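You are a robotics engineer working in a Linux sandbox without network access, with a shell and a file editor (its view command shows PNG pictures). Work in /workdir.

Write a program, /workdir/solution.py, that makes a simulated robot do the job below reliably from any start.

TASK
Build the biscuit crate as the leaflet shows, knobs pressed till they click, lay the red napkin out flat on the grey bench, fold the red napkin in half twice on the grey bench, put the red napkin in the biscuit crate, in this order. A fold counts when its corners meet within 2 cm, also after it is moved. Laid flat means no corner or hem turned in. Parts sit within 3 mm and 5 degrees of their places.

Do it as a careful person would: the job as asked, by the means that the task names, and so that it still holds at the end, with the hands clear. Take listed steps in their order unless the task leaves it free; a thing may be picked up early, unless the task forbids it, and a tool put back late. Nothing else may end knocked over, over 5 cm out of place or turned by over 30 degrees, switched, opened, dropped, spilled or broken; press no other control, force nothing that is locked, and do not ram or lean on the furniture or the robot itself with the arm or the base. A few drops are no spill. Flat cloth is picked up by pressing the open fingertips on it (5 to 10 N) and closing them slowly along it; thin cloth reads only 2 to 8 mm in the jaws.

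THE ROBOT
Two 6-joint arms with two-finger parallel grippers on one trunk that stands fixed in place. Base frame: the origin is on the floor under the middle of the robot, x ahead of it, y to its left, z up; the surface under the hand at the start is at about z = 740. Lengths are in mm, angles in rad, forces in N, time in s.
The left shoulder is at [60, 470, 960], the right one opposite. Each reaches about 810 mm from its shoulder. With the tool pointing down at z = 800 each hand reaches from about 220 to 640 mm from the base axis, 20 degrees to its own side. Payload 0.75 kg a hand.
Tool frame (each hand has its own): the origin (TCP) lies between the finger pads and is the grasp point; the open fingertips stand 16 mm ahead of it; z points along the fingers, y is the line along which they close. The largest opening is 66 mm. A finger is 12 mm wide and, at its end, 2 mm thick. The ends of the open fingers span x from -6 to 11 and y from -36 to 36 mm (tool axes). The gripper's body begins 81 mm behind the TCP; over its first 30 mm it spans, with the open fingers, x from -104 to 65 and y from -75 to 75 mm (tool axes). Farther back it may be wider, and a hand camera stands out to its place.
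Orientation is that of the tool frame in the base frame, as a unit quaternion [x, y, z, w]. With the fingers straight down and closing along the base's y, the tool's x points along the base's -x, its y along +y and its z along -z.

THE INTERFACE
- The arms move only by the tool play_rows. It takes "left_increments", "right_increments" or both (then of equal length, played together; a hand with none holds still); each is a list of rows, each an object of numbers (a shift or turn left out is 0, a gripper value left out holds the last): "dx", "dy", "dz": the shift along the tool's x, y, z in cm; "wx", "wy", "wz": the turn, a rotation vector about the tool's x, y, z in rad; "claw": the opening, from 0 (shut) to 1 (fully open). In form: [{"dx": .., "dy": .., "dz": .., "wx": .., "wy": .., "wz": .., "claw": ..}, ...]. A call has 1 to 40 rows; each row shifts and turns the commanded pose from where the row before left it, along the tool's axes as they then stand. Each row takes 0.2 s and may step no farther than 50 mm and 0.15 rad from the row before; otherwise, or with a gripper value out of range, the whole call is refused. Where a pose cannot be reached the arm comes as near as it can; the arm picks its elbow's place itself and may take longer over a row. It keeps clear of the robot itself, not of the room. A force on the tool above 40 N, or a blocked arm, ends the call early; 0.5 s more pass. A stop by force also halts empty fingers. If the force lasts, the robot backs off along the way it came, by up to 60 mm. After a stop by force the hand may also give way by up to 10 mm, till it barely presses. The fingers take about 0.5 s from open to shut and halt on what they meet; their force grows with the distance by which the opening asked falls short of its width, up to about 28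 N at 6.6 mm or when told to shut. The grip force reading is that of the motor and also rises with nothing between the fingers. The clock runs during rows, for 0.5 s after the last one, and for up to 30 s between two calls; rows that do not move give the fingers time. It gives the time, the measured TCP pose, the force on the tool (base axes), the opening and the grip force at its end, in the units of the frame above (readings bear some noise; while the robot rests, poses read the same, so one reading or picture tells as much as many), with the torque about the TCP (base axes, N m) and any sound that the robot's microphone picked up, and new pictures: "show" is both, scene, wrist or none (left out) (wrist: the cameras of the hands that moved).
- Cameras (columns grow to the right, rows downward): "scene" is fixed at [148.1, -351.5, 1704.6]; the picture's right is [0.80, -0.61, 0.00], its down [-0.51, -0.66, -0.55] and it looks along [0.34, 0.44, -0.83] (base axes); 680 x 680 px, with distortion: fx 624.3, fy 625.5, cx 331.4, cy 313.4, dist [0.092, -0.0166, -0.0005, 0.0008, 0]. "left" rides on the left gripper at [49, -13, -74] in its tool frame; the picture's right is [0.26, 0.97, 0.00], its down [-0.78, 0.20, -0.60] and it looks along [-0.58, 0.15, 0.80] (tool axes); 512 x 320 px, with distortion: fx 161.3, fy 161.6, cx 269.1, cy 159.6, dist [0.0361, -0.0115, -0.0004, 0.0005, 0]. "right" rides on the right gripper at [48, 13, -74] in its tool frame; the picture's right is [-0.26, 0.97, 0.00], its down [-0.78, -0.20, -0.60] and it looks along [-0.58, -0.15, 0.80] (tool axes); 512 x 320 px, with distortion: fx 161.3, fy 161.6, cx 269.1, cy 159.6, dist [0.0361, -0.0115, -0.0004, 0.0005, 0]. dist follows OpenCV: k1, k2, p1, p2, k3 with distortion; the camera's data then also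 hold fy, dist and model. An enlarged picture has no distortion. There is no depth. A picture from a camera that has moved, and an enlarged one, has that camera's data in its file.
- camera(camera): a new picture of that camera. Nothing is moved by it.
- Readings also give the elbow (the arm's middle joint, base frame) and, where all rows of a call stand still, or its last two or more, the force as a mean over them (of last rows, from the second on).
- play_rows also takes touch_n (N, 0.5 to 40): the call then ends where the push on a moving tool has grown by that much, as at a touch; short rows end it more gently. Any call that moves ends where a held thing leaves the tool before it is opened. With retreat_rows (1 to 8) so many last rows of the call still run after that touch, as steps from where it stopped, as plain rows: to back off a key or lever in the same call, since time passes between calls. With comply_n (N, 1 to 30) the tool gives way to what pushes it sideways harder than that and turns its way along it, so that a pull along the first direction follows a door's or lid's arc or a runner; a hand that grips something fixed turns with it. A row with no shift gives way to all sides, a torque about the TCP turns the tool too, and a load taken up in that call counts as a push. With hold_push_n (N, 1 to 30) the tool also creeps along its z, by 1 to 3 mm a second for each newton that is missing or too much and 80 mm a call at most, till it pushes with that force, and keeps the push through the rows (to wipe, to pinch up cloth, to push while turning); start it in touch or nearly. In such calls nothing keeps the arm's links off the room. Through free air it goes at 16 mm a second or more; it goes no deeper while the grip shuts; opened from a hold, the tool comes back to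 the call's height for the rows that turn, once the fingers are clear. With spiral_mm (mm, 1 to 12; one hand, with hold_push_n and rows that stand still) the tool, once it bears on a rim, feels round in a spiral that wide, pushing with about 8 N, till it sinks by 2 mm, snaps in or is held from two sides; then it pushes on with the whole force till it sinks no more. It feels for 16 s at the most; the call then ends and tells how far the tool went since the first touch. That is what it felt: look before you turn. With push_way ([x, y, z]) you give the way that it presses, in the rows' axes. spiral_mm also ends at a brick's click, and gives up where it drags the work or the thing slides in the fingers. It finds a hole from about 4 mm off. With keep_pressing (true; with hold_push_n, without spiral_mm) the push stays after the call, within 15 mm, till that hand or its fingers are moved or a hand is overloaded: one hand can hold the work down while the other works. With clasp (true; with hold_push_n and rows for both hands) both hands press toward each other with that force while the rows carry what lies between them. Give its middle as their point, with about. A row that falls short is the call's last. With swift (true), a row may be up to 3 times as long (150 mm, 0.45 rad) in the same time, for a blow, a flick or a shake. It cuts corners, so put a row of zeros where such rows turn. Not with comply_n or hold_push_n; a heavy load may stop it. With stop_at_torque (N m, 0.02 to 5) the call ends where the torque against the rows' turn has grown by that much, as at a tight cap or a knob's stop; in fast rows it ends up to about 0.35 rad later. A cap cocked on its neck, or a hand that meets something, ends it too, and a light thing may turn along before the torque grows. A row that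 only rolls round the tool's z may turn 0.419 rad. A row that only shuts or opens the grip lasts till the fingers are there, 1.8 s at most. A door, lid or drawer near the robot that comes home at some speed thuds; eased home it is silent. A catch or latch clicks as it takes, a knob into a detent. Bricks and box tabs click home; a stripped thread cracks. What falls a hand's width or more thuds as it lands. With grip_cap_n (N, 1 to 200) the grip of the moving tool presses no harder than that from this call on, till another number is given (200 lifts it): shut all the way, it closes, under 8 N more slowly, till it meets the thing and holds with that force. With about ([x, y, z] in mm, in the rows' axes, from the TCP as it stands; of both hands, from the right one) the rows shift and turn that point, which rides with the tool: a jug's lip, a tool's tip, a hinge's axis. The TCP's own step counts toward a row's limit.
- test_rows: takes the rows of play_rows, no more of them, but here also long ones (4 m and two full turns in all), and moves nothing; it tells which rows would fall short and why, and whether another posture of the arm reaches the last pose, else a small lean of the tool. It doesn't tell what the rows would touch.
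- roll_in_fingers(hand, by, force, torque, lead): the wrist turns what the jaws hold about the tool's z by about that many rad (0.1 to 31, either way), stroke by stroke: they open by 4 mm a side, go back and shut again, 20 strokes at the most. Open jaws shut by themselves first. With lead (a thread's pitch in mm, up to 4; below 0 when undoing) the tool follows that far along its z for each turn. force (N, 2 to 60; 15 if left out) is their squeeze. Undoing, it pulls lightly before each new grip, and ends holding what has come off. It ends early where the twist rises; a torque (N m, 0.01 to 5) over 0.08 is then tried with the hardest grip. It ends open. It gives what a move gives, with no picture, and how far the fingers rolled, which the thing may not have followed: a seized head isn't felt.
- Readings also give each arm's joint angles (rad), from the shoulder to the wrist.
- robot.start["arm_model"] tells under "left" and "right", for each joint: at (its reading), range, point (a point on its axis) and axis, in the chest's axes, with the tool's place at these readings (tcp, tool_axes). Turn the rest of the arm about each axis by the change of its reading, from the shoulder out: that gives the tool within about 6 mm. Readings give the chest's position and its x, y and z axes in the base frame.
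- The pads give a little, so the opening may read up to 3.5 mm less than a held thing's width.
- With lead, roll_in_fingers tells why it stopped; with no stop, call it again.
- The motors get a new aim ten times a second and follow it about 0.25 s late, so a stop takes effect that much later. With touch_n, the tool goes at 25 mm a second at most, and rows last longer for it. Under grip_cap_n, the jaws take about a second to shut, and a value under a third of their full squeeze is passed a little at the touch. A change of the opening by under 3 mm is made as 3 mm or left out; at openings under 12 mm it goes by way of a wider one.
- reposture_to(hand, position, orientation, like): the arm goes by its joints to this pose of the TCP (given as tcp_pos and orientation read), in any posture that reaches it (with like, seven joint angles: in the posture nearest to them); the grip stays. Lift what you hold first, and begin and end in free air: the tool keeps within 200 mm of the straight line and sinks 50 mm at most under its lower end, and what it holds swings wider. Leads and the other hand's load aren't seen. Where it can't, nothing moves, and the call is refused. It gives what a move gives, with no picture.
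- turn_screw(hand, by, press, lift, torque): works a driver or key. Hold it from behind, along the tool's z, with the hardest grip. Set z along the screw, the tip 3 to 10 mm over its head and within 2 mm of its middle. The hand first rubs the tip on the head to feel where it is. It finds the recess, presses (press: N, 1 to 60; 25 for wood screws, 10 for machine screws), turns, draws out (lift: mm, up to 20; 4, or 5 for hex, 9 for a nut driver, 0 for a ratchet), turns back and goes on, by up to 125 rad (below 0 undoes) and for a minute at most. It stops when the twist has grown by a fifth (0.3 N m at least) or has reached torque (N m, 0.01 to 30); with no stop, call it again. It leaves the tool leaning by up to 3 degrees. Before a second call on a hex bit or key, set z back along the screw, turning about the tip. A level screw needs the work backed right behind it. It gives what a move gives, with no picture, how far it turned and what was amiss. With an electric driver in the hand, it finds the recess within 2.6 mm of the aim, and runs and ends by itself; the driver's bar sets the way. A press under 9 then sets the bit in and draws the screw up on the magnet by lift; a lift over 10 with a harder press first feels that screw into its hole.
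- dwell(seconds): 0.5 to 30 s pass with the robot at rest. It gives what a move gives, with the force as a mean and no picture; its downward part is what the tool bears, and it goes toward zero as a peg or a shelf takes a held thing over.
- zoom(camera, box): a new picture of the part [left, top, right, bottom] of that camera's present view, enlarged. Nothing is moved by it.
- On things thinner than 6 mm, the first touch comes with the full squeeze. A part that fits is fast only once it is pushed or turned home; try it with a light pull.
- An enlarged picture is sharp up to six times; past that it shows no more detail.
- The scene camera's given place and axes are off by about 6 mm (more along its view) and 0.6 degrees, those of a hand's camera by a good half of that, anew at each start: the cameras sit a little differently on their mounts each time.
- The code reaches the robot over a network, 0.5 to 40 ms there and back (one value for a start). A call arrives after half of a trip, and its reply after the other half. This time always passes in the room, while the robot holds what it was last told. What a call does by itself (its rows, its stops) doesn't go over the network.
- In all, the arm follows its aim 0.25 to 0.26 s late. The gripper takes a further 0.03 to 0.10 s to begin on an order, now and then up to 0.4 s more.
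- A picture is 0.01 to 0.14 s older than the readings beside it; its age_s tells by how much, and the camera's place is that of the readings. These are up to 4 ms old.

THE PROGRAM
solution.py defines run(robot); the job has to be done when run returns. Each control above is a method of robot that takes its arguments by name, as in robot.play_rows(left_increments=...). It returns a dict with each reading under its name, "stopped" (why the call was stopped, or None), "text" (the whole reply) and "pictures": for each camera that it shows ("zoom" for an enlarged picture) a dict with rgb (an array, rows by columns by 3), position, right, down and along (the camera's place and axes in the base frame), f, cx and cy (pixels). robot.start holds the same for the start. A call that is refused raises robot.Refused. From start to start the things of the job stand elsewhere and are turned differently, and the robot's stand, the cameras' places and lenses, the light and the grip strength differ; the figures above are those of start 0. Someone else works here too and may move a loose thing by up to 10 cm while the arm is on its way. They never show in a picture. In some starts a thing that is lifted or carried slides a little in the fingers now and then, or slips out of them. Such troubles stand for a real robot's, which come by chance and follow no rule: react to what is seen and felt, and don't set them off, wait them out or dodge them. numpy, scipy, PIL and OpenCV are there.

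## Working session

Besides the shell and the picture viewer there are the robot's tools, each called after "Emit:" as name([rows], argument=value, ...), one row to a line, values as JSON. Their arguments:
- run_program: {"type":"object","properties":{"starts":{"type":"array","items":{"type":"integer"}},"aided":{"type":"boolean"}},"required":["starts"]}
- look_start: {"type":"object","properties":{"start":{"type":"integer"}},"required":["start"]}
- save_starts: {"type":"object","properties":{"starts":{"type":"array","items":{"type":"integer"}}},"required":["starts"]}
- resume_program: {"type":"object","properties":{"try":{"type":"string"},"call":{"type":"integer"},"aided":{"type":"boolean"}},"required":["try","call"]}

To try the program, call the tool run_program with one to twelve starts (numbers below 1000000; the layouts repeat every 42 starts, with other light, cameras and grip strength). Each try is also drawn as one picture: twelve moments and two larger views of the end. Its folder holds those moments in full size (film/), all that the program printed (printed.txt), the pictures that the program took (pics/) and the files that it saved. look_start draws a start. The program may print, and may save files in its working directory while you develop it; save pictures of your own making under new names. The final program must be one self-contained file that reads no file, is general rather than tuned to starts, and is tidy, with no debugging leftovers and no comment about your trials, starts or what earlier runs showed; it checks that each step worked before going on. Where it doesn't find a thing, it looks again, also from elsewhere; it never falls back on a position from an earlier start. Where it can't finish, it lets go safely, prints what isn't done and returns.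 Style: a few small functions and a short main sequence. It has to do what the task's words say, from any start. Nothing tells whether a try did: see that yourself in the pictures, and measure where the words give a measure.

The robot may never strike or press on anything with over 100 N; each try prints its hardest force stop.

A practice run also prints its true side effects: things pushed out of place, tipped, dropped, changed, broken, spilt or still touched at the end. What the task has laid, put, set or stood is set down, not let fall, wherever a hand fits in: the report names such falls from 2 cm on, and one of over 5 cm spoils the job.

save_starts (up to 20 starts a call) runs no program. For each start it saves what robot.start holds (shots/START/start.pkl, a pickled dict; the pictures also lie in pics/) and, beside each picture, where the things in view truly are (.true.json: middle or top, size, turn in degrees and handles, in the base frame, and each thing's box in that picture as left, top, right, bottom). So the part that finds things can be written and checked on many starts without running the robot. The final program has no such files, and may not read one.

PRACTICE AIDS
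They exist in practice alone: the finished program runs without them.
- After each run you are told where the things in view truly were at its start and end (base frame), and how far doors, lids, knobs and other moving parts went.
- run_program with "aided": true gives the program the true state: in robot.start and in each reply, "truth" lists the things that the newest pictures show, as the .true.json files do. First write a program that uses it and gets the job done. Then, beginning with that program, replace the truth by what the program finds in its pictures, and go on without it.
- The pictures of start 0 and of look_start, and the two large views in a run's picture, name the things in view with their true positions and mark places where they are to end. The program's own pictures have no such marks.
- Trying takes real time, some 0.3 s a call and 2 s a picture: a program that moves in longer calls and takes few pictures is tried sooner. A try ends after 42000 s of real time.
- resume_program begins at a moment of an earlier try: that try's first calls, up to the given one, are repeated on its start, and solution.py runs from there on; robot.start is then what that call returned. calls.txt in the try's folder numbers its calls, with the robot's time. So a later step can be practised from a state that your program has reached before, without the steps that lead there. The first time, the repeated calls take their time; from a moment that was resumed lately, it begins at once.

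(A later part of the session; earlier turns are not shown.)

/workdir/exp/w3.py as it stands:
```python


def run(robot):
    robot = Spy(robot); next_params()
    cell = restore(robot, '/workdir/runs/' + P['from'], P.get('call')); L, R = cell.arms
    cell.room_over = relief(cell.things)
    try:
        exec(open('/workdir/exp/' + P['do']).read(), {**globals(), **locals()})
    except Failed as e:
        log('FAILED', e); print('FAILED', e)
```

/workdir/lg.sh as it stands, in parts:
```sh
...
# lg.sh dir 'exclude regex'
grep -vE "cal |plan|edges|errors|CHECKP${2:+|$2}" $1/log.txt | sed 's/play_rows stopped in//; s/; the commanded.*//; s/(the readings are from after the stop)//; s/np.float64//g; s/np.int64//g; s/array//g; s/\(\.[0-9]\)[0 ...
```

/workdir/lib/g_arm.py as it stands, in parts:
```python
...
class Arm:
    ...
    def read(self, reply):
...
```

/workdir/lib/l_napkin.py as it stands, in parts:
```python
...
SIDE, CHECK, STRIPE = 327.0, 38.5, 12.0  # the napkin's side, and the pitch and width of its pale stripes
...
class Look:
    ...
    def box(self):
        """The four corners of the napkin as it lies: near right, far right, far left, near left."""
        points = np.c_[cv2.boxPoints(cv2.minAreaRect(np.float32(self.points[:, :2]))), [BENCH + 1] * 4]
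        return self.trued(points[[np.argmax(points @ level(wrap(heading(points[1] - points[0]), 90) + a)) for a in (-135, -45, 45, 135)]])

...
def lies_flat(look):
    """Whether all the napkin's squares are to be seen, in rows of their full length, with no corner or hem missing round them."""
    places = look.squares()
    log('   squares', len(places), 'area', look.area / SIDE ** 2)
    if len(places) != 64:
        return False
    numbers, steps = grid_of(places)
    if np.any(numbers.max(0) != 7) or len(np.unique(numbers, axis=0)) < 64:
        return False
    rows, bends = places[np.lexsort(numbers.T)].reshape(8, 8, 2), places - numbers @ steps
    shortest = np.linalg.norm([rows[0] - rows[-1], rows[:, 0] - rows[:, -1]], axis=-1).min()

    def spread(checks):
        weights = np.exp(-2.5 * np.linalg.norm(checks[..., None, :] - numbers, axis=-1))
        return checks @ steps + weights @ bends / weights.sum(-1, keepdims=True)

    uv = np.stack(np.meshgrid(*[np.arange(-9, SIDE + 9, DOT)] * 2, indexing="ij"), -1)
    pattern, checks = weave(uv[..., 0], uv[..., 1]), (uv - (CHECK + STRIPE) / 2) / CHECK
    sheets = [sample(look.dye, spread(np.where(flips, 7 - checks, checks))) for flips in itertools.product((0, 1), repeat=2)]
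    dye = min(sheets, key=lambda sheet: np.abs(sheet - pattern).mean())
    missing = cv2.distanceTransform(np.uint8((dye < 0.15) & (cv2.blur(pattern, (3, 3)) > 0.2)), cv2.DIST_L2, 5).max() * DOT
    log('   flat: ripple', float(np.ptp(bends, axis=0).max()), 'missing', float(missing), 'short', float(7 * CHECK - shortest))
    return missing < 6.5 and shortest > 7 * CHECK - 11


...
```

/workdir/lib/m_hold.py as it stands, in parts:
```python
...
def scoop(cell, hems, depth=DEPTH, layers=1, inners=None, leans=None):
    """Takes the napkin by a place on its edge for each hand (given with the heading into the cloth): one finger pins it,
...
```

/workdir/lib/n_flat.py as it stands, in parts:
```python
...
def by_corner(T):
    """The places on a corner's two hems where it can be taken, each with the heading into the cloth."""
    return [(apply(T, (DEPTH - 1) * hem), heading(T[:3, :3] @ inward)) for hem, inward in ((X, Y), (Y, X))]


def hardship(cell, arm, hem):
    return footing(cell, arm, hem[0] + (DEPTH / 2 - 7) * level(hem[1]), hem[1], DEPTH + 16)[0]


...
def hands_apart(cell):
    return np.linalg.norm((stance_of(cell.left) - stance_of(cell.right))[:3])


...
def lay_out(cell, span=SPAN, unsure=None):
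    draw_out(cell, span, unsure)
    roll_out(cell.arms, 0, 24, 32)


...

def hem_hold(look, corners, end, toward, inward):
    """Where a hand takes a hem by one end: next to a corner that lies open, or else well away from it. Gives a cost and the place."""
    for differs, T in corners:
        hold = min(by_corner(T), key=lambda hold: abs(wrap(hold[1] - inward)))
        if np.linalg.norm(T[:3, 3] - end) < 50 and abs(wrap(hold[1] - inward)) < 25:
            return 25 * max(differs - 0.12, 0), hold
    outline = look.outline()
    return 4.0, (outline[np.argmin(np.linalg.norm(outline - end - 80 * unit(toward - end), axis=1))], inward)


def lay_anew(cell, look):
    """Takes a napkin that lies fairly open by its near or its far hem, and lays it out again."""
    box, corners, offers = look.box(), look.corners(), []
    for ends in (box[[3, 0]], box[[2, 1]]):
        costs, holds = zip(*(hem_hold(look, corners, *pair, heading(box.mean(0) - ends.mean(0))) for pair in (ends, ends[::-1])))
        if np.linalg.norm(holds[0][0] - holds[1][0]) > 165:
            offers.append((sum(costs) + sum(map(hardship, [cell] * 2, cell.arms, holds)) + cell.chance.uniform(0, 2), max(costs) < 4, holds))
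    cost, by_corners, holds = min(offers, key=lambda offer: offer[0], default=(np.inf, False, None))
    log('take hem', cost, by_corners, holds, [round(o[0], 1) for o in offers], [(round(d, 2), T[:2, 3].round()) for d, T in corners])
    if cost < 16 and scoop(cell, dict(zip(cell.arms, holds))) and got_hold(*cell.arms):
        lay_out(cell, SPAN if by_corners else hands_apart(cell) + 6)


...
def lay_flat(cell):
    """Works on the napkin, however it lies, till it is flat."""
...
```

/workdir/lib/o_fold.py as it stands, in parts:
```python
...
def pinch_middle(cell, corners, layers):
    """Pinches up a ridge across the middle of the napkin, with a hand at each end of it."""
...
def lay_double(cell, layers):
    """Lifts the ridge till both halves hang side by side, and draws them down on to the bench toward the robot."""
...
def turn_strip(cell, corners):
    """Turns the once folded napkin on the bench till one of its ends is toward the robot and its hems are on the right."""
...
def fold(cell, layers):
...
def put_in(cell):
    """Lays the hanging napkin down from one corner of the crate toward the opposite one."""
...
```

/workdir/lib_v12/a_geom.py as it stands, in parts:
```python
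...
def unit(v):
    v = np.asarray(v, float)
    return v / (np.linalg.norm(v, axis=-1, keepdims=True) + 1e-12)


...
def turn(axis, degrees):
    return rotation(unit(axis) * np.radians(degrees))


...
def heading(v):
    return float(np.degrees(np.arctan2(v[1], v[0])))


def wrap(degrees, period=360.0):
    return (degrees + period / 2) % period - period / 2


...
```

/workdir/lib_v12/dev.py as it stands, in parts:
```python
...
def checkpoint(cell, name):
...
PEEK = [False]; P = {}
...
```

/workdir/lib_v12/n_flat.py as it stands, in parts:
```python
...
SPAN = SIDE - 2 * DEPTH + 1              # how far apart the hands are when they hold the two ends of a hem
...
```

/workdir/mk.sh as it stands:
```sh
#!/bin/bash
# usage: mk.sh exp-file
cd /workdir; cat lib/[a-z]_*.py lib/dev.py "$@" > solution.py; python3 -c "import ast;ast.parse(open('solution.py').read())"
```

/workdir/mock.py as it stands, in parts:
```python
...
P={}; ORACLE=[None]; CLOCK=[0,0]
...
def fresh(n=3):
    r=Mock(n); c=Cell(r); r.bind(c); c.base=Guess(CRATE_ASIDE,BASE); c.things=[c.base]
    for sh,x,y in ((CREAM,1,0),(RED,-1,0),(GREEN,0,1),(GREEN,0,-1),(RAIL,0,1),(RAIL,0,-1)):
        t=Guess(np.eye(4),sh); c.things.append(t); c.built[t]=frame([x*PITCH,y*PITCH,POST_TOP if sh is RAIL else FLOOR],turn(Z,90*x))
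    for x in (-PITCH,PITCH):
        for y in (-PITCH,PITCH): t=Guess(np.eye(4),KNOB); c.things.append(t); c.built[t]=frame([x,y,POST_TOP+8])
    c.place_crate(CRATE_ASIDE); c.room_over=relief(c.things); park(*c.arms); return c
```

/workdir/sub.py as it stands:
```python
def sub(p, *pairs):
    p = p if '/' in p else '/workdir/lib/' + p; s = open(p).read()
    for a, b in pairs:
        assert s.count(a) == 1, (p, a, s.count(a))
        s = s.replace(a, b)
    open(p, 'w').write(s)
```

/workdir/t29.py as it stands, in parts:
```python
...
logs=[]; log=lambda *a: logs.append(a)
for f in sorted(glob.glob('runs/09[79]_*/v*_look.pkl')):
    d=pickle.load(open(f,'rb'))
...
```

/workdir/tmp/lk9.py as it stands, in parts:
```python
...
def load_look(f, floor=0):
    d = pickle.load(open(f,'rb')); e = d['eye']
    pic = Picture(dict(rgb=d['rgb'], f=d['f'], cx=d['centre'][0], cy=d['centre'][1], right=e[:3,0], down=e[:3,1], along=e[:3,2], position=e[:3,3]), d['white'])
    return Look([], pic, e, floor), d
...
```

```bash
cd /workdir; python3 - <<'E'
from sub import sub
sub('n/a' if 0 else 'l_napkin.py',("return missing < 6.5 and shortest > 7 * CHECK - 11","return missing < 4.4 and shortest > 7 * CHECK - 7"))
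E
cat sub.py; grep -n "FLAT_AT\|NEAR_HEM\|HEMS\|flaws\|\.tips\|stretch\|smooth(" lib/[a-z]_*.py lib/dev.py exp/full.py exp/cloth.py; cat exp/cloth.py
cat > t31.py <<'E'
exec(open('mock.py').read())
import glob, traceback
def tryit(name, f):
    c=fresh()
    t=c.robot.t
    try: r=f(c); print('OK', name, round(c.robot.t-t), r if not isinstance(r,np.ndarray) else '')
    except Exception as e: print('FAIL', name, repr(e)); traceback.print_exc(limit=-3) if not isinstance(e,Failed) else None
D=np.array([[-1,-1,0],[1,-1,0],[1,1,0],[-1,1,0]])
def sq(dx=0,dy=0,a=0,sx=SIDE,sy=SIDE): return MIDDLE+[dx,dy,0]+(D*[sx/2,sy/2,0])@turn(Z,a).T
class FL:
    def __init__(s,hem): s.hem=hem
    def edge(s,p,i): return p
look_with=lambda cell,arm,middle,half,floor=0: FL(0)
def lo(c,far,d,by=True):
    t=sq(*d); ends=t[[2,1]] if far else t[[3,0]]; inward=heading(t.mean(0)-ends.mean(0)); k=29 if by else 80
    holds=[(e+k*unit(o-e),inward) for e,o in (ends,ends[::-1])]
    cost=[round(hardship(c,a,h),1) for a,h in zip(c.arms,holds)]
    if not scoop(c,dict(zip(c.arms,holds))): return 'no scoop',cost
    lay_out(c, SPAN if by else hands_apart(c)+6); return cost
for far in (0,1):
    for d in ((0,0,0),(30,30,10),(-20,-30,-10),(20,0,20),(-10,0,0)):
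        for by in (True,False): tryit(('lay',far,d,by), lambda c: lo(c,far,d,by))
def f1(c,d):
    pinch_middle(c,sq(*d),1); lay_double(c,1)
for d in ((0,0,0),(39,39,13),(39,-39,-13),(-39,39,-13),(-39,-39,13),(39,39,-13),(39,-39,13)):
    tryit(('fold1',d), lambda c: f1(c,d))
def f2(c,d):
    pinch_middle(c,sq(*d,sy=SIDE/2),2); lay_double(c,2)
for d in ((0,15,0),(39,39,13),(39,-39,-13),(-39,39,-13),(-39,-39,13),(39,39,-13),(39,-39,13)):
    tryit(('fold2',d), lambda c: f2(c,d))
for x in (410,430,450):
    tryit(('turn',x), lambda c: turn_strip(c, sq(x-450,0,0,SIDE/2)))
find_crate=lambda c: None; watch_from=lambda c,k: None; look_in_crate=lambda c: None; neat=lambda *a: True
for way in 'AB':
    P['way']=way
    for d in ((-20,0,0),(-30,15,8),(-10,-15,-8)):
        seq=iter([sq(*d,sx=166,sy=166)]+[sq(490-83-450,-115+83,d[2],166,166)]*9)
        laid_corners=lambda c,l: next(seq)
        tryit(('put',way,d), put_in)
E
time python3 t31.py
```

```text
def sub(p, *pairs):
    p = p if '/' in p else '/workdir/lib/' + p; s = open(p).read()
    for a, b in pairs:
        assert s.count(a) == 1, (p, a, s.count(a))
        s = s.replace(a, b)
    open(p, 'w').write(s)
lib/j_crate.py:10:    """How awkward a posture is: near a joint's end, with the elbow stretched, or with the wrist straight."""


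PATIENCE = 800.0; P['oracle'] = 24
def run(robot):
    robot = Spy(robot); cell = Cell(robot)
    try:
        parts = survey(cell)
        for arm in cell.arms:
            calibrate(cell, arm, cell.base); park(arm)
        persist(cell, put_aside, 3)
        if cell.base.T[0, 3] > 450: move_crate(cell, cell.left, CRATE_AT, 20)
        persist(cell, make_room, 3); checkpoint(cell, 'room')
        def once(cell):
            lay_flat(cell); checkpoint(cell, 'flat'); PEEK[0] = True
            try:
                fold(cell, 1); checkpoint(cell, 'once')
                fold(cell, 2); checkpoint(cell, 'twice')
                laid_corners(cell, 4)
            finally: PEEK[0] = False
        persist(cell, once, 30); print('folded')
    except (Failed, robot.Refused) as reason:
        print(f"Not done: {reason}."); log('FAILED', reason)
    free_hands(cell)
  plan left 0.06 [294.5 134.5 742.   -0.   -0.  -90. ] 1
  plan right 0.06 [ 294.5 -134.5  742.    -0.    -0.    90. ] -1
  edges (array([286.5, 134.5, 741. ]), 0.0) (array([ 286.5, -134.5,  741. ]), 0.0) [286.5 134.5 741. ] [ 286.5 -134.5  741. ]
  plan left 0.06 [294.5 134.5 742.   -0.   -0.  -90. ] 1
  plan right 0.06 [ 294.5 -134.5  742.    -0.    -0.    90. ] -1
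  straddle [-10.85  -0.7  -18.9  -19.53] [-10.86  -0.7  -18.91 -19.54]
  clamp [(2.0, 1.5), (2.0, 1.5)]
  SCOOPED 30.00 [2.0, 2.0] [2.0, 2.0] [1.5, 1.5]
lay out 269.00 [0, 0]
OK ('lay', 0, (0, 0, 0), True) 42 [0.1, 0.1]
  plan left 0.05 [294.5  83.5 742.   -0.   -0.  -90. ] 1
  plan right 0.05 [294.5 -83.5 742.   -0.   -0.   90. ] -1
  edges (array([286.5,  83.5, 741. ]), 0.0) (array([286.5, -83.5, 741. ]), 0.0) [286.5  83.5 741. ] [286.5 -83.5 741. ]
  plan left 0.05 [294.5  83.5 742.   -0.   -0.  -90. ] 1
  plan right 0.05 [294.5 -83.5 742.   -0.   -0.   90. ] -1
  straddle [-12.18  -0.7  -22.62 -23.26] [-12.19  -0.7  -22.63 -23.27]
  clamp [(2.0, 1.5), (2.0, 1.5)]
  SCOOPED 30.00 [2.0, 2.0] [2.0, 2.0] [1.5, 1.5]
lay out 173.00 [0, 0]
OK ('lay', 0, (0, 0, 0), False) 42 [0.1, 0.1]
  plan left 0.05 [303.51 135.45 742.    -0.    -0.   -80.  ] 1
  plan right 0.09 [ 350.22 -129.46  742.     -0.     -0.    100.  ] -1
  edges (array([295.63, 134.07, 741.  ]), 9.999999999990004) (array([ 342.34, -130.85,  741.  ]), 9.999999999990004) [295.63 134.07 741.  ] [ 342.34 -130.85  741.  ]
  plan left 0.05 [303.51 135.45 742.    -0.    -0.   -80.  ] 1
  plan right 0.09 [ 350.22 -129.46  742.     -0.     -0.    100.  ] -1
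  straddle [-11.06  -0.7  -19.37 -19.84] [-11.86  -0.7  -21.98 -22.97]
  clamp [(2.0, 1.5), (2.0, 1.5)]
  SCOOPED 30.00 [2.0, 2.0] [2.0, 2.0] [1.5, 1.5]
lay out 269.00 [0, 0]
OK ('lay', 0, (30, 30, 10), True) 42 [0.0, 0.1]
  plan left 0.04 [312.36  85.23 742.    -0.    -0.   -80.  ] 1
  plan right 0.08 [341.36 -79.23 742.    -0.    -0.   100.  ] -1
  edges (array([304.48,  83.84, 741.  ]), 9.999999999990004) (array([333.48, -80.62, 741.  ]), 9.999999999990004) [304.48  83.84 741.  ] [333.48 -80.62 741.  ]
  plan left 0.04 [312.36  85.23 742.    -0.    -0.   -80.  ] 1
  plan right 0.08 [341.36 -79.23 742.    -0.    -0.   100.  ] -1
  straddle [-12.53  -0.7  -23.46 -23.94] [-13.01  -0.7  -25.2  -26.2 ]
  clamp [(2.0, 1.5), (2.0, 1.5)]
  SCOOPED 30.00 [2.0, 2.0] [2.0, 2.0] [1.5, 1.5]
lay out 173.00 [0, 0]
OK ('lay', 0, (30, 30, 10), False) 42 [0.0, 0.1]
  plan left 0.08 [ 300.22  129.46  742.     -0.      0.   -100.  ] 1
  plan right inf None 0
OK ('lay', 0, (-20, -30, -10), True) 0 ('no scoop', [0.1, inf])
  plan left 0.07 [ 291.36   79.23  742.     -0.      0.   -100.  ] 1
  plan right inf None 0
OK ('lay', 0, (-20, -30, -10), False) 0 ('no scoop', [0.1, inf])
  plan left 0.02 [277.88  73.2  742.    -0.    -0.   -70.  ] 1
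  plan right 0.12 [ 369.88 -179.57  742.     -0.     -0.    110.  ] -1
  edges (array([270.36,  70.47, 741.  ]), 19.999999999979995) (array([ 362.36, -182.31,  741.  ]), 19.999999999979995) [270.36  70.47 741.  ] [ 362.36 -182.31  741.  ]
  plan left 0.02 [277.88  73.2  742.    -0.    -0.   -70.  ] 1
  plan right 0.12 [ 369.88 -179.57  742.     -0.     -0.    110.  ] -1
  straddle [-12.46  -0.7  -22.97 -23.09] [-11.05  -0.7  -19.85 -20.99]
  clamp [(2.0, 1.5), (2.0, 1.5)]
  SCOOPED 30.00 [2.0, 2.0] [2.0, 2.0] [1.5, 1.5]
lay out 269.00 [0, 0]
OK ('lay', 0, (20, 0, 20), True) 42 [0.0, 0.1]
  plan left 0.01 [295.32  25.28 742.    -0.    -0.   -70.  ] 1
  plan right 0.11 [ 352.44 -131.65  742.     -0.     -0.    110.  ] -1
  edges (array([287.8 ,  22.54, 741.  ]), 19.999999999979995) (array([ 344.92, -134.38,  741.  ]), 19.999999999979995) [287.8   22.54 741.  ] [ 344.92 -134.38  741.  ]
  plan left 0.01 [295.32  25.28 742.    -0.    -0.   -70.  ] 1
  plan right 0.11 [ 352.44 -131.65  742.     -0.     -0.    110.  ] -1
  straddle [-14.2   -0.7  -27.87 -27.98] [-11.77  -0.7  -21.85 -22.99]
  clamp [(2.0, 1.5), (2.0, 1.5)]
  SCOOPED 30.00 [2.0, 2.0] [2.0, 2.0] [1.5, 1.5]
lay out 173.05 [0, 0]
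OK ('lay', 0, (20, 0, 20), False) 42 [0.0, 0.1]
  plan left 0.06 [284.5 134.5 742.   -0.   -0.  -90. ] 1
  plan right 0.06 [ 284.5 -134.5  742.    -0.    -0.    90. ] -1
  edges (array([276.5, 134.5, 741. ]), 0.0) (array([ 276.5, -134.5,  741. ]), 0.0) [276.5 134.5 741. ] [ 276.5 -134.5  741. ]
  plan left 0.06 [284.5 134.5 742.   -0.   -0.  -90. ] 1
  plan right 0.06 [ 284.5 -134.5  742.    -0.    -0.    90. ] -1
  straddle [-10.7   -0.7  -18.46 -19.06] [-10.71  -0.7  -18.47 -19.07]
  clamp [(2.0, 1.5), (2.0, 1.5)]
  SCOOPED 30.00 [2.0, 2.0] [2.0, 2.0] [1.5, 1.5]
lay out 269.00 [0, 0]
OK ('lay', 0, (-10, 0, 0), True) 42 [0.1, 0.1]
  plan left 0.05 [284.5  83.5 742.   -0.   -0.  -90. ] 1
  plan right 0.05 [284.5 -83.5 742.   -0.   -0.   90. ] -1
  edges (array([276.5,  83.5, 741. ]), 0.0) (array([276.5, -83.5, 741. ]), 0.0) [276.5  83.5 741. ] [276.5 -83.5 741. ]
  plan left 0.05 [284.5  83.5 742.   -0.   -0.  -90. ] 1
  plan right 0.05 [284.5 -83.5 742.   -0.   -0.   90. ] -1
  straddle [-12.03  -0.7  -22.17 -22.78] [-12.04  -0.7  -22.19 -22.79]
  clamp [(2.0, 1.5), (2.0, 1.5)]
  SCOOPED 30.00 [2.0, 2.0] [2.0, 2.0] [1.5, 1.5]
lay out 173.00 [0, 0]
OK ('lay', 0, (-10, 0, 0), False) 42 [0.1, 0.1]
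  plan left inf None 0
  plan right 5.17 [ 605.5  -134.5   745.2     0.64   -0.    -90.  ] -1
OK ('lay', 1, (0, 0, 0), True) 0 ('no scoop', [inf, 5.2])
  plan left inf None 0
  plan right inf None 0
OK ('lay', 1, (0, 0, 0), False) 0 ('no scoop', [inf, inf])
  plan left 2.22 [609.78 189.46 744.4   -0.47  -0.08 100.  ] 1
  plan right inf None 0
OK ('lay', 1, (30, 30, 10), True) 0 ('no scoop', [2.2, inf])
  plan left 5.10 [618.64 139.23 744.4   -0.47  -0.08 100.  ] 1
  plan right inf None 0
OK ('lay', 1, (30, 30, 10), False) 0 ('no scoop', [5.1, inf])
  plan left inf None 0
  plan right 0.34 [ 559.78 -189.46  743.2     0.24   -0.04   80.  ] 1
OK ('lay', 1, (-20, -30, -10), True) 0 ('no scoop', [inf, 0.3])
  plan left inf None 0
  plan right 1.28 [ 568.64 -139.23  744.      0.39   -0.07 -100.  ] -1
OK ('lay', 1, (-20, -30, -10), False) 0 ('no scoop', [inf, 1.3])
  plan left 0.50 [570.12 179.57 743.6   -0.3   -0.11 -70.  ] -1
  plan right inf None 0
OK ('lay', 1, (20, 0, 20), True) 0 ('no scoop', [0.5, inf])
  plan left 1.63 [587.56 131.65 744.4   -0.45  -0.16 110.  ] 1
  plan right inf None 0
OK ('lay', 1, (20, 0, 20), False) 0 ('no scoop', [1.6, inf])
  plan left 4.03 [595.5  134.5  744.8   -0.56   0.    90.  ] 1
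  plan right 4.03 [ 595.5  -134.5   744.8     0.56   -0.    -90.  ] -1
  edges (array([603.5, 134.5, 741. ]), 180.0) (array([ 603.5, -134.5,  741. ]), 180.0) [603.5 134.5 741. ] [ 603.5 -134.5  741. ]
  plan left 4.03 [595.5  134.5  744.8   -0.56   0.    90.  ] 1
  plan right 4.03 [ 595.5  -134.5   744.8     0.56   -0.    -90.  ] -1
  straddle [-13.76  -0.7  -39.78 -38.06] [-13.76  -0.7  -39.8  -38.07]
  clamp [(2.0, 1.5), (2.0, 1.5)]
  SCOOPED 30.00 [2.0, 2.0] [2.0, 2.0] [1.5, 1.5]
lay out 269.00 [180, -180]
OK ('lay', 1, (-10, 0, 0), True) 42 [4.0, 4.0]
  plan left inf None 0
  plan right inf None 0
OK ('lay', 1, (-10, 0, 0), False) 0 ('no scoop', [inf, inf])
  clamp [(3.0, 1.5), (3.0, 1.5)]
  PINCHED [3.0, 3.0] [3.0, 3.0] [1.5, 1.5]
OK ('fold1', (0, 0, 0)) 33 None
  clamp [(3.0, 1.5), (3.0, 1.5)]
  PINCHED [3.0, 3.0] [3.0, 3.0] [1.5, 1.5]
OK ('fold1', (39, 39, 13)) 33 None
  clamp [(3.0, 1.5), (3.0, 1.5)]
  PINCHED [3.0, 3.0] [3.0, 3.0] [1.5, 1.5]
OK ('fold1', (39, -39, -13)) 33 None
  clamp [(3.0, 1.5), (3.0, 1.5)]
  PINCHED [3.0, 3.0] [3.0, 3.0] [1.5, 1.5]
OK ('fold1', (-39, 39, -13)) 34 None
  clamp [(3.0, 1.5), (3.0, 1.5)]
  PINCHED [3.0, 3.0] [3.0, 3.0] [1.5, 1.5]
OK ('fold1', (-39, -39, 13)) 34 None
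  clamp [(3.0, 1.5), (3.0, 1.5)]
  PINCHED [3.0, 3.0] [3.0, 3.0] [1.5, 1.5]
OK ('fold1', (39, 39, -13)) 33 None
  clamp [(3.0, 1.5), (3.0, 1.5)]
  PINCHED [3.0, 3.0] [3.0, 3.0] [1.5, 1.5]
OK ('fold1', (39, -39, 13)) 33 None
  clamp [(3.0, 1.5), (3.0, 1.5)]
  PINCHED [3.0, 3.0] [3.0, 3.0] [1.5, 1.5]
OK ('fold2', (0, 15, 0)) 33 None
  clamp [(3.0, 1.5), (3.0, 1.5)]
  PINCHED [3.0, 3.0] [3.0, 3.0] [1.5, 1.5]
OK ('fold2', (39, 39, 13)) 33 None
  clamp [(3.0, 1.5), (3.0, 1.5)]
  PINCHED [3.0, 3.0] [3.0, 3.0] [1.5, 1.5]
OK ('fold2', (39, -39, -13)) 33 None
  clamp [(3.0, 1.5), (3.0, 1.5)]
  PINCHED [3.0, 3.0] [3.0, 3.0] [1.5, 1.5]
OK ('fold2', (-39, 39, -13)) 34 None
  clamp [(3.0, 1.5), (3.0, 1.5)]
  PINCHED [3.0, 3.0] [3.0, 3.0] [1.5, 1.5]
OK ('fold2', (-39, -39, 13)) 34 None
  clamp [(3.0, 1.5), (3.0, 1.5)]
  PINCHED [3.0, 3.0] [3.0, 3.0] [1.5, 1.5]
OK ('fold2', (39, 39, -13)) 33 None
  clamp [(3.0, 1.5), (3.0, 1.5)]
  PINCHED [3.0, 3.0] [3.0, 3.0] [1.5, 1.5]
OK ('fold2', (39, -39, 13)) 33 None
OK ('turn', 410) 22 None
OK ('turn', 430) 22 None
OK ('turn', 450) 22 None
  plan right inf None 0
  plan right 0.56 [474.44 -99.44 742.    -0.     0.    45.  ] 1
  edges (array([ 490., -115.,  741.]), 135.0) [ 490. -115.  741.]
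  plan right 0.56 [474.44 -99.44 742.    -0.     0.    45.  ] 1
  straddle [-14.17  -0.7  -33.65 -33.68]
  clamp [(3.0, 1.5)]
  SCOOPED 54 [3.0] [3.0] [1.5]
OK ('put', 'A', (-20, 0, 0)) 48 None
  plan right 1.55 [483.17 -89.4  742.    -0.     0.    53.  ] 1
  edges (array([ 500.74, -102.64,  741.  ]), 142.99999999999199) [ 500.74 -102.64  741.  ]
  plan right 1.55 [483.17 -89.4  742.    -0.     0.    53.  ] 1
  straddle [-14.72  -0.7  -35.35 -35.02]
  clamp [(3.0, 1.5)]
  SCOOPED 54 [3.0] [3.0] [1.5]
OK ('put', 'A', (-30, 15, 8)) 62 None
  plan right 2.50 [497.4  -91.17 742.    -0.     0.    37.  ] 1
  edges (array([ 510.64, -108.74,  741.  ]), 127.000000000008) [ 510.64 -108.74  741.  ]
  plan right 2.50 [497.4  -91.17 742.    -0.     0.    37.  ] 1
  straddle [-18.24  -0.7  -36.13 -36.48]
  clamp [(3.0, 1.5)]
  SCOOPED 54 [3.0] [3.0] [1.5]
OK ('put', 'A', (-10, -15, -8)) 49 None
  plan right 0.61 [358.   0. 742.   0.   0.  90.] -1
  edges (array([347.,   0., 741.]), 0.0) [347.   0. 741.]
  plan right 0.61 [358.   0. 742.   0.   0.  90.] -1
  straddle [-16.87  -0.7  -33.1  -34.28]
  clamp [(3.0, 1.5)]
  SCOOPED 36 [3.0] [3.0] [1.5]
OK ('put', 'B', (-20, 0, 0)) 48 None
  plan right 0.56 [348.7    4.98 742.     0.     0.    98.  ] -1
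  edges (array([337.81,   3.45, 741.  ]), 7.999999999992003) [337.81   3.45 741.  ]
  plan right 0.56 [348.7    4.98 742.     0.     0.    98.  ] -1
  straddle [-16.73  -0.7  -32.91 -34.28]
  clamp [(3.0, 1.5)]
  SCOOPED 36 [3.0] [3.0] [1.5]
OK ('put', 'B', (-30, 15, 8)) 48 None
  plan right 0.73 [368.7   -4.98 742.     0.    -0.    82.  ] -1
  edges (array([357.81,  -3.45, 741.  ]), -7.999999999991997) [357.81  -3.45 741.  ]
  plan right 0.73 [368.7   -4.98 742.     0.    -0.    82.  ] -1
  straddle [-17.04  -0.7  -33.4  -34.39]
  clamp [(3.0, 1.5)]
  SCOOPED 36 [3.0] [3.0] [1.5]
OK ('put', 'B', (-10, -15, -8)) 48 None
real	1m29.594s
user	1m17.514s
sys	0m12.120s
```

```bash
cd /workdir; python3 - <<'E'
from sub import sub
sub('n_flat.py',('''def hem_hold(look, corners, end, toward, inward):
    """Where a hand takes a hem by one end: next to a corner that lies open, or else well away from it. Gives a cost and the place."""
    for differs, T in corners:
        hold = min(by_corner(T), key=lambda hold: abs(wrap(hold[1] - inward)))
        if np.linalg.norm(T[:3, 3] - end) < 50 and abs(wrap(hold[1] - inward)) < 25:
            return 25 * max(differs - 0.12, 0), hold
    outline = look.outline()
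    return 4.0, (outline[np.argmin(np.linalg.norm(outline - end - 80 * unit(toward - end), axis=1))], inward)
''','''def hem_hold(cell, arm, look, corners, end, toward, inward):
    """Where a hand takes a hem by one end: next to a corner that lies open, or else well away from it.
    Gives a cost, whether it is next to the corner, and the place."""
    outline = look.outline()
    ways = [(4.0, False, (outline[np.argmin(np.linalg.norm(outline - end - 80 * unit(toward - end), axis=1))], inward))]
    for differs, T in corners:
        if np.linalg.norm(T[:3, 3] - end) < 50 and abs(wrap(heading(T[:, 0]) - inward, 90)) < 25:
            ways += [(25 * max(differs - 0.12, 0) + abs(wrap(hold[1] - inward)) / 90, True, hold) for hold in by_corner(T)]
    return min(((cost + hardship(cell, arm, hold), by_corner, hold) for cost, by_corner, hold in ways), key=lambda way: way[0])
'''.replace('by_corner, hold) for cost, by_corner, hold','at_corner, hold) for cost, at_corner, hold')),
('''        costs, holds = zip(*(hem_hold(look, corners, *pair, heading(box.mean(0) - ends.mean(0))) for pair in (ends, ends[::-1])))
        if np.linalg.norm(holds[0][0] - holds[1][0]) > 165:
            offers.append((sum(costs) + sum(map(hardship, [cell] * 2, cell.arms, holds)) + cell.chance.uniform(0, 2), max(costs) < 4, holds))
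''','''        inward = heading(box.mean(0) - ends.mean(0))
        costs, at_corners, holds = zip(*(hem_hold(cell, arm, look, corners, *pair, inward) for arm, pair in zip(cell.arms, (ends, ends[::-1]))))
        if np.linalg.norm(holds[0][0] - holds[1][0]) > 155:
            offers.append((sum(costs) + cell.chance.uniform(0, 2), all(at_corners), holds))
'''))
E
cat > t32.py <<'E'
exec(open('mock.py').read())
import glob, traceback, re
logs=[]; log=lambda *a: logs.append(a)
class FL:
    def edge(s,p,i): return p
look_with=lambda *a,**k: FL()
n=0
for f in sorted(glob.glob('runs/09[79]_*/v*_look.pkl')):
    d=pickle.load(open(f,'rb'))
    if d['half']<250: continue
    look,d=load_look(f)
    if look.area<0.62*SIDE**2 or lies_flat(look): continue
    n+=1
    if n%3: continue
    logs.clear(); c=fresh(); t=time.time()
    try: lay_anew(c,look)
    except Exception as e: print('FAIL',repr(e)); traceback.print_exc(limit=-3)
    l=[l for l in logs if l[0]=='take hem'][0]
    print(f[5:-9], round(look.area/SIDE**2,2), round(l[1],1), l[2], l[3] and [(h[0][:2].round().tolist(),round(h[1])) for h in l[3]], l[4], len(l[5]), [l[1:] for l in logs if l[0]=='lay out'], round(time.time()-t,1))
E
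sed -i '1a import time' t32.py; time python3 t32.py 2>&1 | sed 's/np.float64//g' | cut -c1-220
```

```text
097_start10/v0290 0.9 3.2 True [([313.0, 125.0], -2), ([316.0, -145.0], 8)] [3.2, 6.6] 4 [(269.0, [-3, 7])] 2.5
097_start10/v0339 0.97 2.7 True [([330.0, 116.0], -2), ([349.0, -154.0], 0)] [2.7, 9.3] 4 [(269.0, [-6, -4])] 2.5
097_start10/v0388 0.97 2.2 True [([300.0, 140.0], -10), ([296.0, -133.0], -4)] [2.2, inf] 4 [(269.0, [-9, -3])] 2.4
097_start10/v0462 0.87 2.0 True [([307.0, 135.0], 2), ([307.0, -137.0], 8)] [2.0, inf] 3 [(269.0, [2, 8])] 2.3
097_start11/v0388 0.99 5.4 False [([298.0, 132.0], -2), ([292.0, -78.0], -7)] [5.4, inf] 2 [(216.90659805659323, [0, -5])] 2.6
097_start14/v0242 0.92 1.5 True [([316.0, 147.0], 2), ([315.0, -131.0], 4)] [1.5, 3.9] 4 [(269.0, [2, 4])] 2.5
097_start14/v0421 0.94 5.0 True [([611.0, 146.0], -90), ([563.0, -181.0], 84)] [5.5, 5.0] 3 [(269.0, [-81, 93])] 2.4
097_start14/v0478 0.98 2.3 True [([319.0, 136.0], -14), ([286.0, -140.0], -8)] [2.3, 4.4] 4 [(269.0, [-7, -1])] 2.6
097_start14/v0535 0.98 1.9 True [([298.0, 128.0], -6), ([302.0, -151.0], 4)] [1.9, 4.6] 4 [(269.0, [-7, 3])] 2.4
097_start19/v0316 0.87 1.5 True [([295.0, 121.0], 14), ([306.0, -140.0], 4)] [1.5, inf] 4 [(269.0, [11, 1])] 2.4
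097_start19/v0379 0.93 3.4 True [([325.0, 147.0], 6), ([300.0, -116.0], -4)] [3.4, 5.3] 4 [(269.0, [11, 1])] 2.4
097_start19/v0439 0.94 5.7 False [([295.0, 56.0], 15), ([310.0, -151.0], 12)] [5.7, inf] 3 [(214.58870897788583, [11, 8])] 2.7
097_start19/v0487 0.97 5.5 False [([319.0, 89.0], 12), ([341.0, -129.0], 12)] [5.5, inf] 3 [(224.788603817222, [6, 6])] 2.7
097_start21/v0272 0.82 4.6 True [([291.0, 134.0], 6), ([327.0, -115.0], 4)] [4.6, 5.1] 4 [(269.0, [-2, -4])] 2.4
097_start21/v0328 0.98 1.4 True [([301.0, 131.0], -2), ([284.0, -139.0], -4)] [1.4, inf] 3 [(269.0, [2, 0])] 2.6
097_start21/v0442 0.94 4.6 True [([274.0, 107.0], 6), ([288.0, -145.0], 8)] [4.6, 5.5] 4 [(269.0, [3, 5])] 2.6
097_start21/v0488 0.96 5.1 True [([565.0, 163.0], -86), ([583.0, -164.0], 100)] [7.0, 5.1] 3 [(269.0, [-89, 97])] 2.5
097_start27/v0282 0.83 2.9 True [([290.0, 104.0], -6), ([290.0, -138.0], 0)] [2.9, inf] 3 [(269.0, [-6, 0])] 2.3
097_start27/v0324 0.83 2.9 True [([296.0, 102.0], -6), ([290.0, -140.0], 0)] [2.9, inf] 3 [(269.0, [-5, 1])] 2.5
097_start27/v0366 0.84 2.0 True [([298.0, 101.0], -2), ([292.0, -142.0], -8)] [2.0, inf] 3 [(269.0, [0, -6])] 2.5
097_start27/v0422 0.82 2.1 True [([295.0, 108.0], 2), ([296.0, -131.0], 0)] [2.1, inf] 3 [(269.0, [2, 0])] 2.3
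097_start27/v0464 0.83 2.1 True [([311.0, 111.0], -6), ([288.0, -131.0], 0)] [2.1, inf] 3 [(269.0, [0, 6])] 2.5
097_start31/v0231 0.92 3.9 True [([595.0, 141.0], -94), ([565.0, -160.0], 166)] [5.6, 3.9] 3 [(269.0, [-85, 175])] 2.4
097_start32/v0245 0.99 5.5 False [([308.0, 128.0], -6), ([287.0, -94.0], -6)] [5.5, 6.8] 3 [(228.61303205415444, [-1, 0])] 2.5
097_start32/v0288 0.99 3.3 True [([305.0, 126.0], 2), ([316.0, -146.0], 0)] [3.3, 6.9] 4 [(269.0, [0, -2])] 2.5
097_start32/v0331 0.91 3.0 True [([342.0, 108.0], -2), ([344.0, -137.0], -8)] [3.0, inf] 4 [(269.0, [-2, -8])] 2.3
097_start5/v0300 0.94 3.9 True [([273.0, 114.0], 10), ([306.0, -152.0], 8)] [3.9, inf] 3 [(269.0, [3, 1])] 2.5
097_start5/v0349 0.89 3.3 True [([322.0, 131.0], 2), ([331.0, -145.0], 8)] [3.3, inf] 3 [(269.0, [0, 6])] 2.3
097_start5/v0398 0.88 3.8 True [([354.0, 144.0], -10), ([333.0, -131.0], 4)] [3.8, inf] 3 [(269.0, [-6, 8])] 2.3
097_start5/v0465 0.9 3.2 True [([341.0, 159.0], -6), ([336.0, -113.0], 0)] [3.2, inf] 3 [(269.0, [-5, 1])] 2.4
097_start5/v0514 0.91 3.5 True [([367.0, 177.0], -6), ([358.0, -89.0], 0)] [3.5, inf] 3 [(269.0, [-4, 2])] 2.3
097_start6/v0244 0.76 2.9 True [([310.0, 114.0], -2), ([300.0, -95.0], 0)] [2.9, inf] 3 [(269.0, [1, 3])] 2.3
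097_start6/v0293 0.74 5.6 False [([325.0, 95.0], 6), ([326.0, -67.0], -4)] [5.6] 3 [(170.52634049737188, [5, -5])] 2.4
097_start6/v0343 0.75 5.9 False [([326.0, 95.0], 2), ([326.0, -66.0], -6)] [5.9, inf] 3 [(168.2965626896466, [2, -6])] 2.4
097_start6/v0391 0.75 5.7 False [([328.0, 95.0], -2), ([325.0, -68.0], -7)] [5.7, inf] 2 [(170.3437488269366, [-1, -5])] 2.3
097_start6/v0439 0.77 5.6 False [([327.0, 87.0], -2), ([320.0, -76.0], -6)] [5.6, inf] 2 [(170.30169017517483, [0, -4])] 2.2
097_start6/v0489 0.77 5.6 False [([327.0, 87.0], -2), ([320.0, -76.0], -6)] [5.6, inf] 2 [(170.288389844782, [0, -4])] 2.2
097_start6/v0537 0.77 5.7 False [([326.0, 78.0], 2), ([319.0, -90.0], -7)] [5.7, 15.4] 2 [(176.28101536661185, [4, -5])] 2.3
real	3m17.670s
user	3m2.353s
sys	0m18.694s
```

```bash
cd /workdir; cat > exp/d_all.py <<'E'
lay_flat(cell); checkpoint(cell, 'flat'); PEEK[0] = True
fold(cell, 1); checkpoint(cell, 'once')
fold(cell, 2); checkpoint(cell, 'twice')
put_in(cell)
E
echo '[{"from":"097_start10/room172.pkl","call":418,"do":"d_all.py","oracle":24,"way":"B"}]' > tmp/params.json; ./mk.sh exp/w3.py; ls runs | tail -5
```

```text
097_start32
097_start5
097_start6
098_start10
099_start10
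```

Emit:
resume_program(try="097_start10", call=418, aided=true)

```text
start 10: the program ran to its end; ended at 758 s after 72 calls; force stops 0; side effects: none; picture: runs/100_start10/film.png
truly, at the start (base frame, mm): crate base middle [442.0, 86.0, 779.0], turned -74.0 degrees; green fir side middle [481.0, 398.0, 773.0], turned -1.0 degrees; red star side middle [480.0, 363.0, 773.0], turned -1.0 degrees; cream arched side middle [479.0, 328.0, 784.0], turned -1.0 degrees; green fir side middle [479.0, 293.0, 773.0], turned -1.0 degrees; handle rail middle [483.0, 479.0, 781.0], turned -1.0 degrees; handle rail middle [482.0, 436.0, 781.0], turned -1.0 degrees; red corner knob middle [317.0, 466.0, 762.0], turned -91.0 degrees; red corner knob middle [311.0, 435.0, 759.0], turned 64.0 degrees; red corner knob middle [334.0, 359.0, 759.0], turned -72.0 degrees; red corner knob middle [289.0, 521.0, 751.0], turned 74.0 degrees; red napkin middle [438.0, -242.0, 757.0], its own corners [[389.0, -267.0, 741.0], [367.0, -227.0, 793.0], [409.0, -139.0, 741.0], [535.0, -332.0, 741.0]], 29% lying open; grey bench top [645.0, 30.0, 740.0], turned 90.0 degrees; biscuit crate top [442.0, 86.0, 749.0], turned -74.0 degrees; crate parts board middle [456.0, 383.0, 750.0], turned -91.0 degrees
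truly, at the end (base frame, mm): crate base middle [382.0, -407.0, 779.0], turned -93.0 degrees; green fir side middle [481.0, 398.0, 773.0], turned -1.0 degrees; red star side middle [480.0, 363.0, 773.0], turned -1.0 degrees; cream arched side middle [479.0, 328.0, 784.0], turned -1.0 degrees; green fir side middle [479.0, 293.0, 773.0], turned -1.0 degrees; handle rail middle [483.0, 479.0, 781.0], turned -1.0 degrees; handle rail middle [482.0, 436.0, 781.0], turned -1.0 degrees; red corner knob middle [317.0, 466.0, 762.0], turned -91.0 degrees; red corner knob middle [311.0, 435.0, 759.0], turned 64.0 degrees; red corner knob middle [334.0, 359.0, 759.0], turned -72.0 degrees; red corner knob middle [289.0, 521.0, 751.0], turned 74.0 degrees; red napkin middle [469.0, -22.0, 742.0], its own corners [[609.0, -169.0, 761.0], [320.0, -132.0, 742.0], [283.0, 112.0, 741.0], [619.0, 154.0, 741.0]], 86% lying open; grey bench top [645.0, 30.0, 740.0], turned 90.0 degrees; biscuit crate top [382.0, -407.0, 749.0], turned -93.0 degrees; crate parts board middle [456.0, 383.0, 750.0], turned -91.0 degrees
FAILED the right arm finds no way to [ 323. -143.  855.]
```

```bash
cd /workdir; cat runs/100_start10/log.txt | cut -c1-220; ls runs/100_start10
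```

```text
   0 #0 PARAMS {'from': '097_start10/room172.pkl', 'call': 418, 'do': 'd_all.py', 'oracle': 24, 'way': 'B'}
 630 #419    TRUTH crate parts board [456. 383. 750.]
 630 #419    TRUTH red star side [480. 363. 773.]
 630 #419    TRUTH crate base [ 382. -407.  779.]
 630 #419    TRUTH handle rail [483. 479. 781.]
 630 #419    TRUTH handle rail [482. 436. 781.]
 630 #419    TRUTH red corner knob [317. 466. 762.]
 630 #419    TRUTH red corner knob [311. 435. 759.]
 630 #419    TRUTH red corner knob [334. 359. 759.]
 630 #419    TRUTH red corner knob [289. 521. 751.]
 630 #419    TRUTH green fir side [481. 398. 773.]
 630 #419    TRUTH green fir side [479. 293. 773.]
 630 #419    TRUTH cream arched side [479. 328. 784.]
 635 #425    NAP round [[301, -167, 741], [594, -111, 741], [643, 140, 741], [309, 157, 749]] 0.95 754.00
 635 #425    squares 63 area 0.99
 635 #425 take hem 1.78 True ((array([306. , 136.5, 741. ]), -2.00000000026802), (array([ 303. , -135.6,  741. ]), -4.000000000356039)) [np.float64(1.8), np.float64(inf)] [(0.08, array([640., 144.])), (0.11, array([307.,
 635 #425   plan left 0.07 [314.  136.2 742.   -0.    0.  -92. ] 1
 635 #425   plan right 0.06 [ 311.  -136.1  742.    -0.     0.    86. ] -1
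 642 #430   edges (array([306. , 136.5, 741. ]), -2.00000000026802) (array([ 303. , -135.6,  741. ]), -4.000000000356039) [304.5 136.6 741. ] [ 301.5 -135.5  741. ]
 642 #430   plan left 0.07 [312.5 136.3 742.   -0.    0.  -92. ] 1
 642 #430   plan right 0.06 [ 309.5 -136.   742.    -0.     0.    86. ] -1
 656 #437   straddle [-1.6  1.  -0.   1.9] [-1.4  1.2 -0.1  2. ]
 659 #438    STOP play_rows stopped in row 8 (right hand): the held thing left the tool; the commanded pose is now the measured one
 666 #440   clamp [(7.8, 9.3), (2.7, 4.1)]
 666 #440   JAM left 7.80
 670 #442    STOP play_rows stopped in row 4 (right hand): the held thing left the tool; the commanded pose is now the measured one
 672 #443   SCOOPED 30.00 [2.4, 2.7] [2.4, 1.7] [0.1, 26.6]
 683 #451    NAP round [[284, -160, 742], [573, -111, 741], [624, 143, 741], [296, 144, 756]] 0.92 756.00
 683 #451    squares 63 area 0.96
 683 #451 take hem 2.72 True ((array([291.5, 124.5, 741. ]), 1.999999999728017), (array([ 289.5, -127.6,  741. ]), -16.00000000034399)) [np.float64(2.7), np.float64(inf)] [(0.09, array([624., 148.])), (0.15, array([290.,
 683 #451   plan left 0.06 [299.5 124.8 742.   -0.   -0.  -88. ] 1
 683 #451   plan right 0.03 [ 297.2 -129.8  742.    -0.     0.    74. ] -1
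 690 #456   edges (array([291.5, 124.5, 741. ]), 1.999999999728017) (array([ 289.5, -127.6,  741. ]), -16.00000000034399) [290.  124.5 741. ] [ 290.  -127.8  741. ]
 690 #456   plan left 0.05 [298.  124.7 742.   -0.   -0.  -88. ] 1
 690 #456   plan right 0.03 [ 297.7 -130.   742.    -0.     0.    74. ] -1
 704 #463   straddle [-1.6  0.8  0.1  1.7] [-1.5  1.2  0.1  2.2]
 706 #464    STOP play_rows stopped in row 8 (right hand): the held thing left the tool; the commanded pose is now the measured one
 713 #466   clamp [(9.9, 12.7), (8.8, 12.8)]
 713 #466   JAM left 9.90
 716 #467    STOP play_rows stopped in row 3 (left hand): the held thing left the tool; the commanded pose is now the measured one
 716 #467   JAM right 8.80
 718 #468    STOP play_rows stopped in row 3 (right hand): the held thing left the tool; the commanded pose is now the measured one
 720 #469   SCOOPED 30.00 [2.0, 11.9] [2.0, 2.4] [0.4, 1.6]
 720 #469 lay out 269.00 [2, -15]
 726 #472    NAP hang2 [[192, -155, 1092], [212, -129, 782], [207, 129, 763], [218, 154, 1099]] 0.08 1099.00
 749 #482    NAP round [[609, -169, 761], [320, -132, 742], [283, 112, 741], [619, 154, 741]] 0.86 770.00
 749 #482    squares 53 area 0.89
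 749 #482 take hem 3.20 True ((array([283. ,  88.7, 741. ]), 5.999999999723951), (array([ 316. , -148.1,  741. ]), 11.999999999987999)) [np.float64(3.2), np.float64(inf)] [(0.08, array([280., 118.])), (0.11, array([613.,
 749 #482   plan left 0.04 [291.   89.5 742.   -0.   -0.  -84. ] 1
 749 #482   plan right 0.09 [ 323.8 -146.5  742.    -0.    -0.   102. ] -1
 753 #484    REFUSED swing right [ 0.1 -0.5  2.2  0.   1.5  0.1] [ 0.9  0.4  1.8  0.   1.  -0.9] it found no way there; nothing moved
 758 #490    REFUSED swing right [ 0.6 -0.1  1.9  0.   1.  -0.9] [ 0.9  0.4  1.8  0.   1.  -0.9] it found no way there; nothing moved
 758 #490 FAILED the right arm finds no way to [ 323. -143.  855.]
calls.txt
film
film.png
h0429_look.jpg
h0430_look.jpg
h0455_look.jpg
h0456_look.jpg
log.txt
pics
printed.txt
solution.py
v0423_look.jpg
v0423_look.pkl
v0429_look.pkl
v0430_look.pkl
v0449_look.jpg
v0449_look.pkl
v0455_look.pkl
v0456_look.pkl
v0472_s_hang2.jpg
v0480_look.jpg
v0480_look.pkl
```

```bash
cd /workdir; python3 show.py 400 runs/100_start10/v0423_look.jpg runs/100_start10/v0449_look.jpg runs/100_start10/v0472_s_hang2.jpg runs/100_start10/v0480_look.jpg; cat runs/097_start*/log.txt | grep -c JAM; cat runs/097_start*/log.txt | grep SCOOPED | awk -F'[][]' '{n+=split($2,a,",")} END {print n}'; grep -h "JAM\|SCOOPED" runs/09[89]_start10/log.txt; diff <(sed -n '/^def gather/,/^def scoop/p' lib_v12/m_hold.py) <(sed -n '/^def set_jaws/,/^def scoop/p' lib/m_hold.py); sed -n '/^def gather/,/^def scoop/p' runs/097_start10/solution.py
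```

```text
(1200, 800)
29
119
 662 #440   SCOOPED 30 [3.4, 4.1] [2.0, 2.0] [2.2, 0.6]
1,3c1,8
< def gather(rises, opening, layers, drift=0.25):
<     """Shuts each hand with both fingertips kept down, while it drifts toward the inner one by a share of their way."""
<     grip, starts = GRIPS[layers], {arm: (tilted(arm, stance_of(arm), -rise / opening), arm.trim) for arm, rise in rises.items()}
---
> def set_jaws(arms, *widths):
>     """Works the fingers while the hands stay as they are."""
>     send({arm: [arm.goal] for arm in arms}, {arm: [arm.aim] * (len(widths) + 1) for arm in arms}, widths, grip_cap_n=200)
> 
> 
> def gather(rises, opening):
>     """Nearly shuts each hand with both fingertips kept down, while it drifts toward the inner one."""
>     starts = {arm: (tilted(arm, stance_of(arm), -rise / opening), arm.trim) for arm, rise in rises.items()}
5,7c10,12
<                                       (opening - w) * drift * arm.inner * level(starts[arm][0][5] + 90)))
<     for _ in range(4):
<         widths = np.r_[np.arange(max(arm.width for arm in rises) - 4, 12, -4), grip, grip, grip]
---
>                                       (opening - w) / 4 * arm.inner * level(starts[arm][0][5] + 90)))
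>     for _ in range(3):
>         widths = np.r_[np.arange(max(arm.width for arm in rises) - 4, 16, -4), 14]
10,16c15,24
<         if play({arm: [pose(arm, w) for w in widths] for arm in rises}, widths, False, grip_cap_n=200):
<             break
<         if "force" in arm.stopped:
<             play({arm: [arm.goal] * 4 for arm in rises}, grip, False)
<             break
<     for arm in rises:
<         if arm.width > grip + 4:         # a fold that stands across the jaws tips over when it is let loose
---
>         if play({arm: [pose(arm, w) for w in widths] for arm in rises}, widths, False, grip_cap_n=200) or "force" in arm.stopped:
>             return
> 
> 
> def clamp(arms, layers):
>     """Shuts the hands on so many layers. A fold that stands across the jaws is let loose once, so that it tips over."""
>     set_jaws(arms, GRIPS[layers], GRIPS[layers])
>     log('  clamp', [(arm.width, arm.squeeze) for arm in arms])
>     for arm in arms:
>         if arm.width > GRIPS[layers] + 4:
18,19c26,38
<             arm.grip(min(arm.width + 5, OPENING), lead=False)
<             any(arm.play([arm.goal] * 4, grip, False) for _ in range(2))
---
>             set_jaws([arm], min(arm.width + 5, OPENING), GRIPS[layers], GRIPS[layers])
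> 
> 
> def nip(stances, opening, layers):
>     """Presses the open fingertips on the cloth and shuts them slowly, so that a ridge rises between them."""
>     come_near(stances, opening)
>     touch(stances)
>     bear(stances, P.get('press', 6))
>     set_jaws(stances, *np.arange(opening - 4, 12, -4))
>     clamp(stances, layers)
>     w = [arm.width for arm in stances] #D
>     lift_off(stances, 30, grip_cap_n=2 + 3 * layers)
>     log('  PINCHED', w, [arm.width for arm in stances], [arm.squeeze for arm in stances])
def gather(rises, opening, layers, drift=0.25):
    """Shuts each hand with both fingertips kept down, while it drifts toward the inner one by a share of their way."""
    grip, starts = GRIPS[layers], {arm: (tilted(arm, stance_of(arm), -rise / opening), arm.trim) for arm, rise in rises.items()}
    pose = lambda arm, w: posed(moved(tilted(arm, starts[arm][0], rises[arm] / max(w, 0.55 * opening)),
                                      (opening - w) * drift * arm.inner * level(starts[arm][0][5] + 90)))
    for _ in range(4):
        widths = np.r_[np.arange(max(arm.width for arm in rises) - 4, 12, -4), grip, grip, grip]
        for arm in rises:
            arm.trim = starts[arm][1]
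        if play({arm: [pose(arm, w) for w in widths] for arm in rises}, widths, False, grip_cap_n=200):
            break
        if "force" in arm.stopped:
            play({arm: [arm.goal] * 4 for arm in rises}, grip, False)
            break
    for arm in rises:
        if arm.width > grip + 4:         # a fold that stands across the jaws tips over when it is let loose
            log('  JAM', arm.side, arm.width)
            arm.grip(min(arm.width + 5, OPENING), lead=False)
            any(arm.play([arm.goal] * 4, grip, False) for _ in range(2))


def scoop(cell, hems, depth=DEPTH, layers=1, inners=None, leans=None):
```

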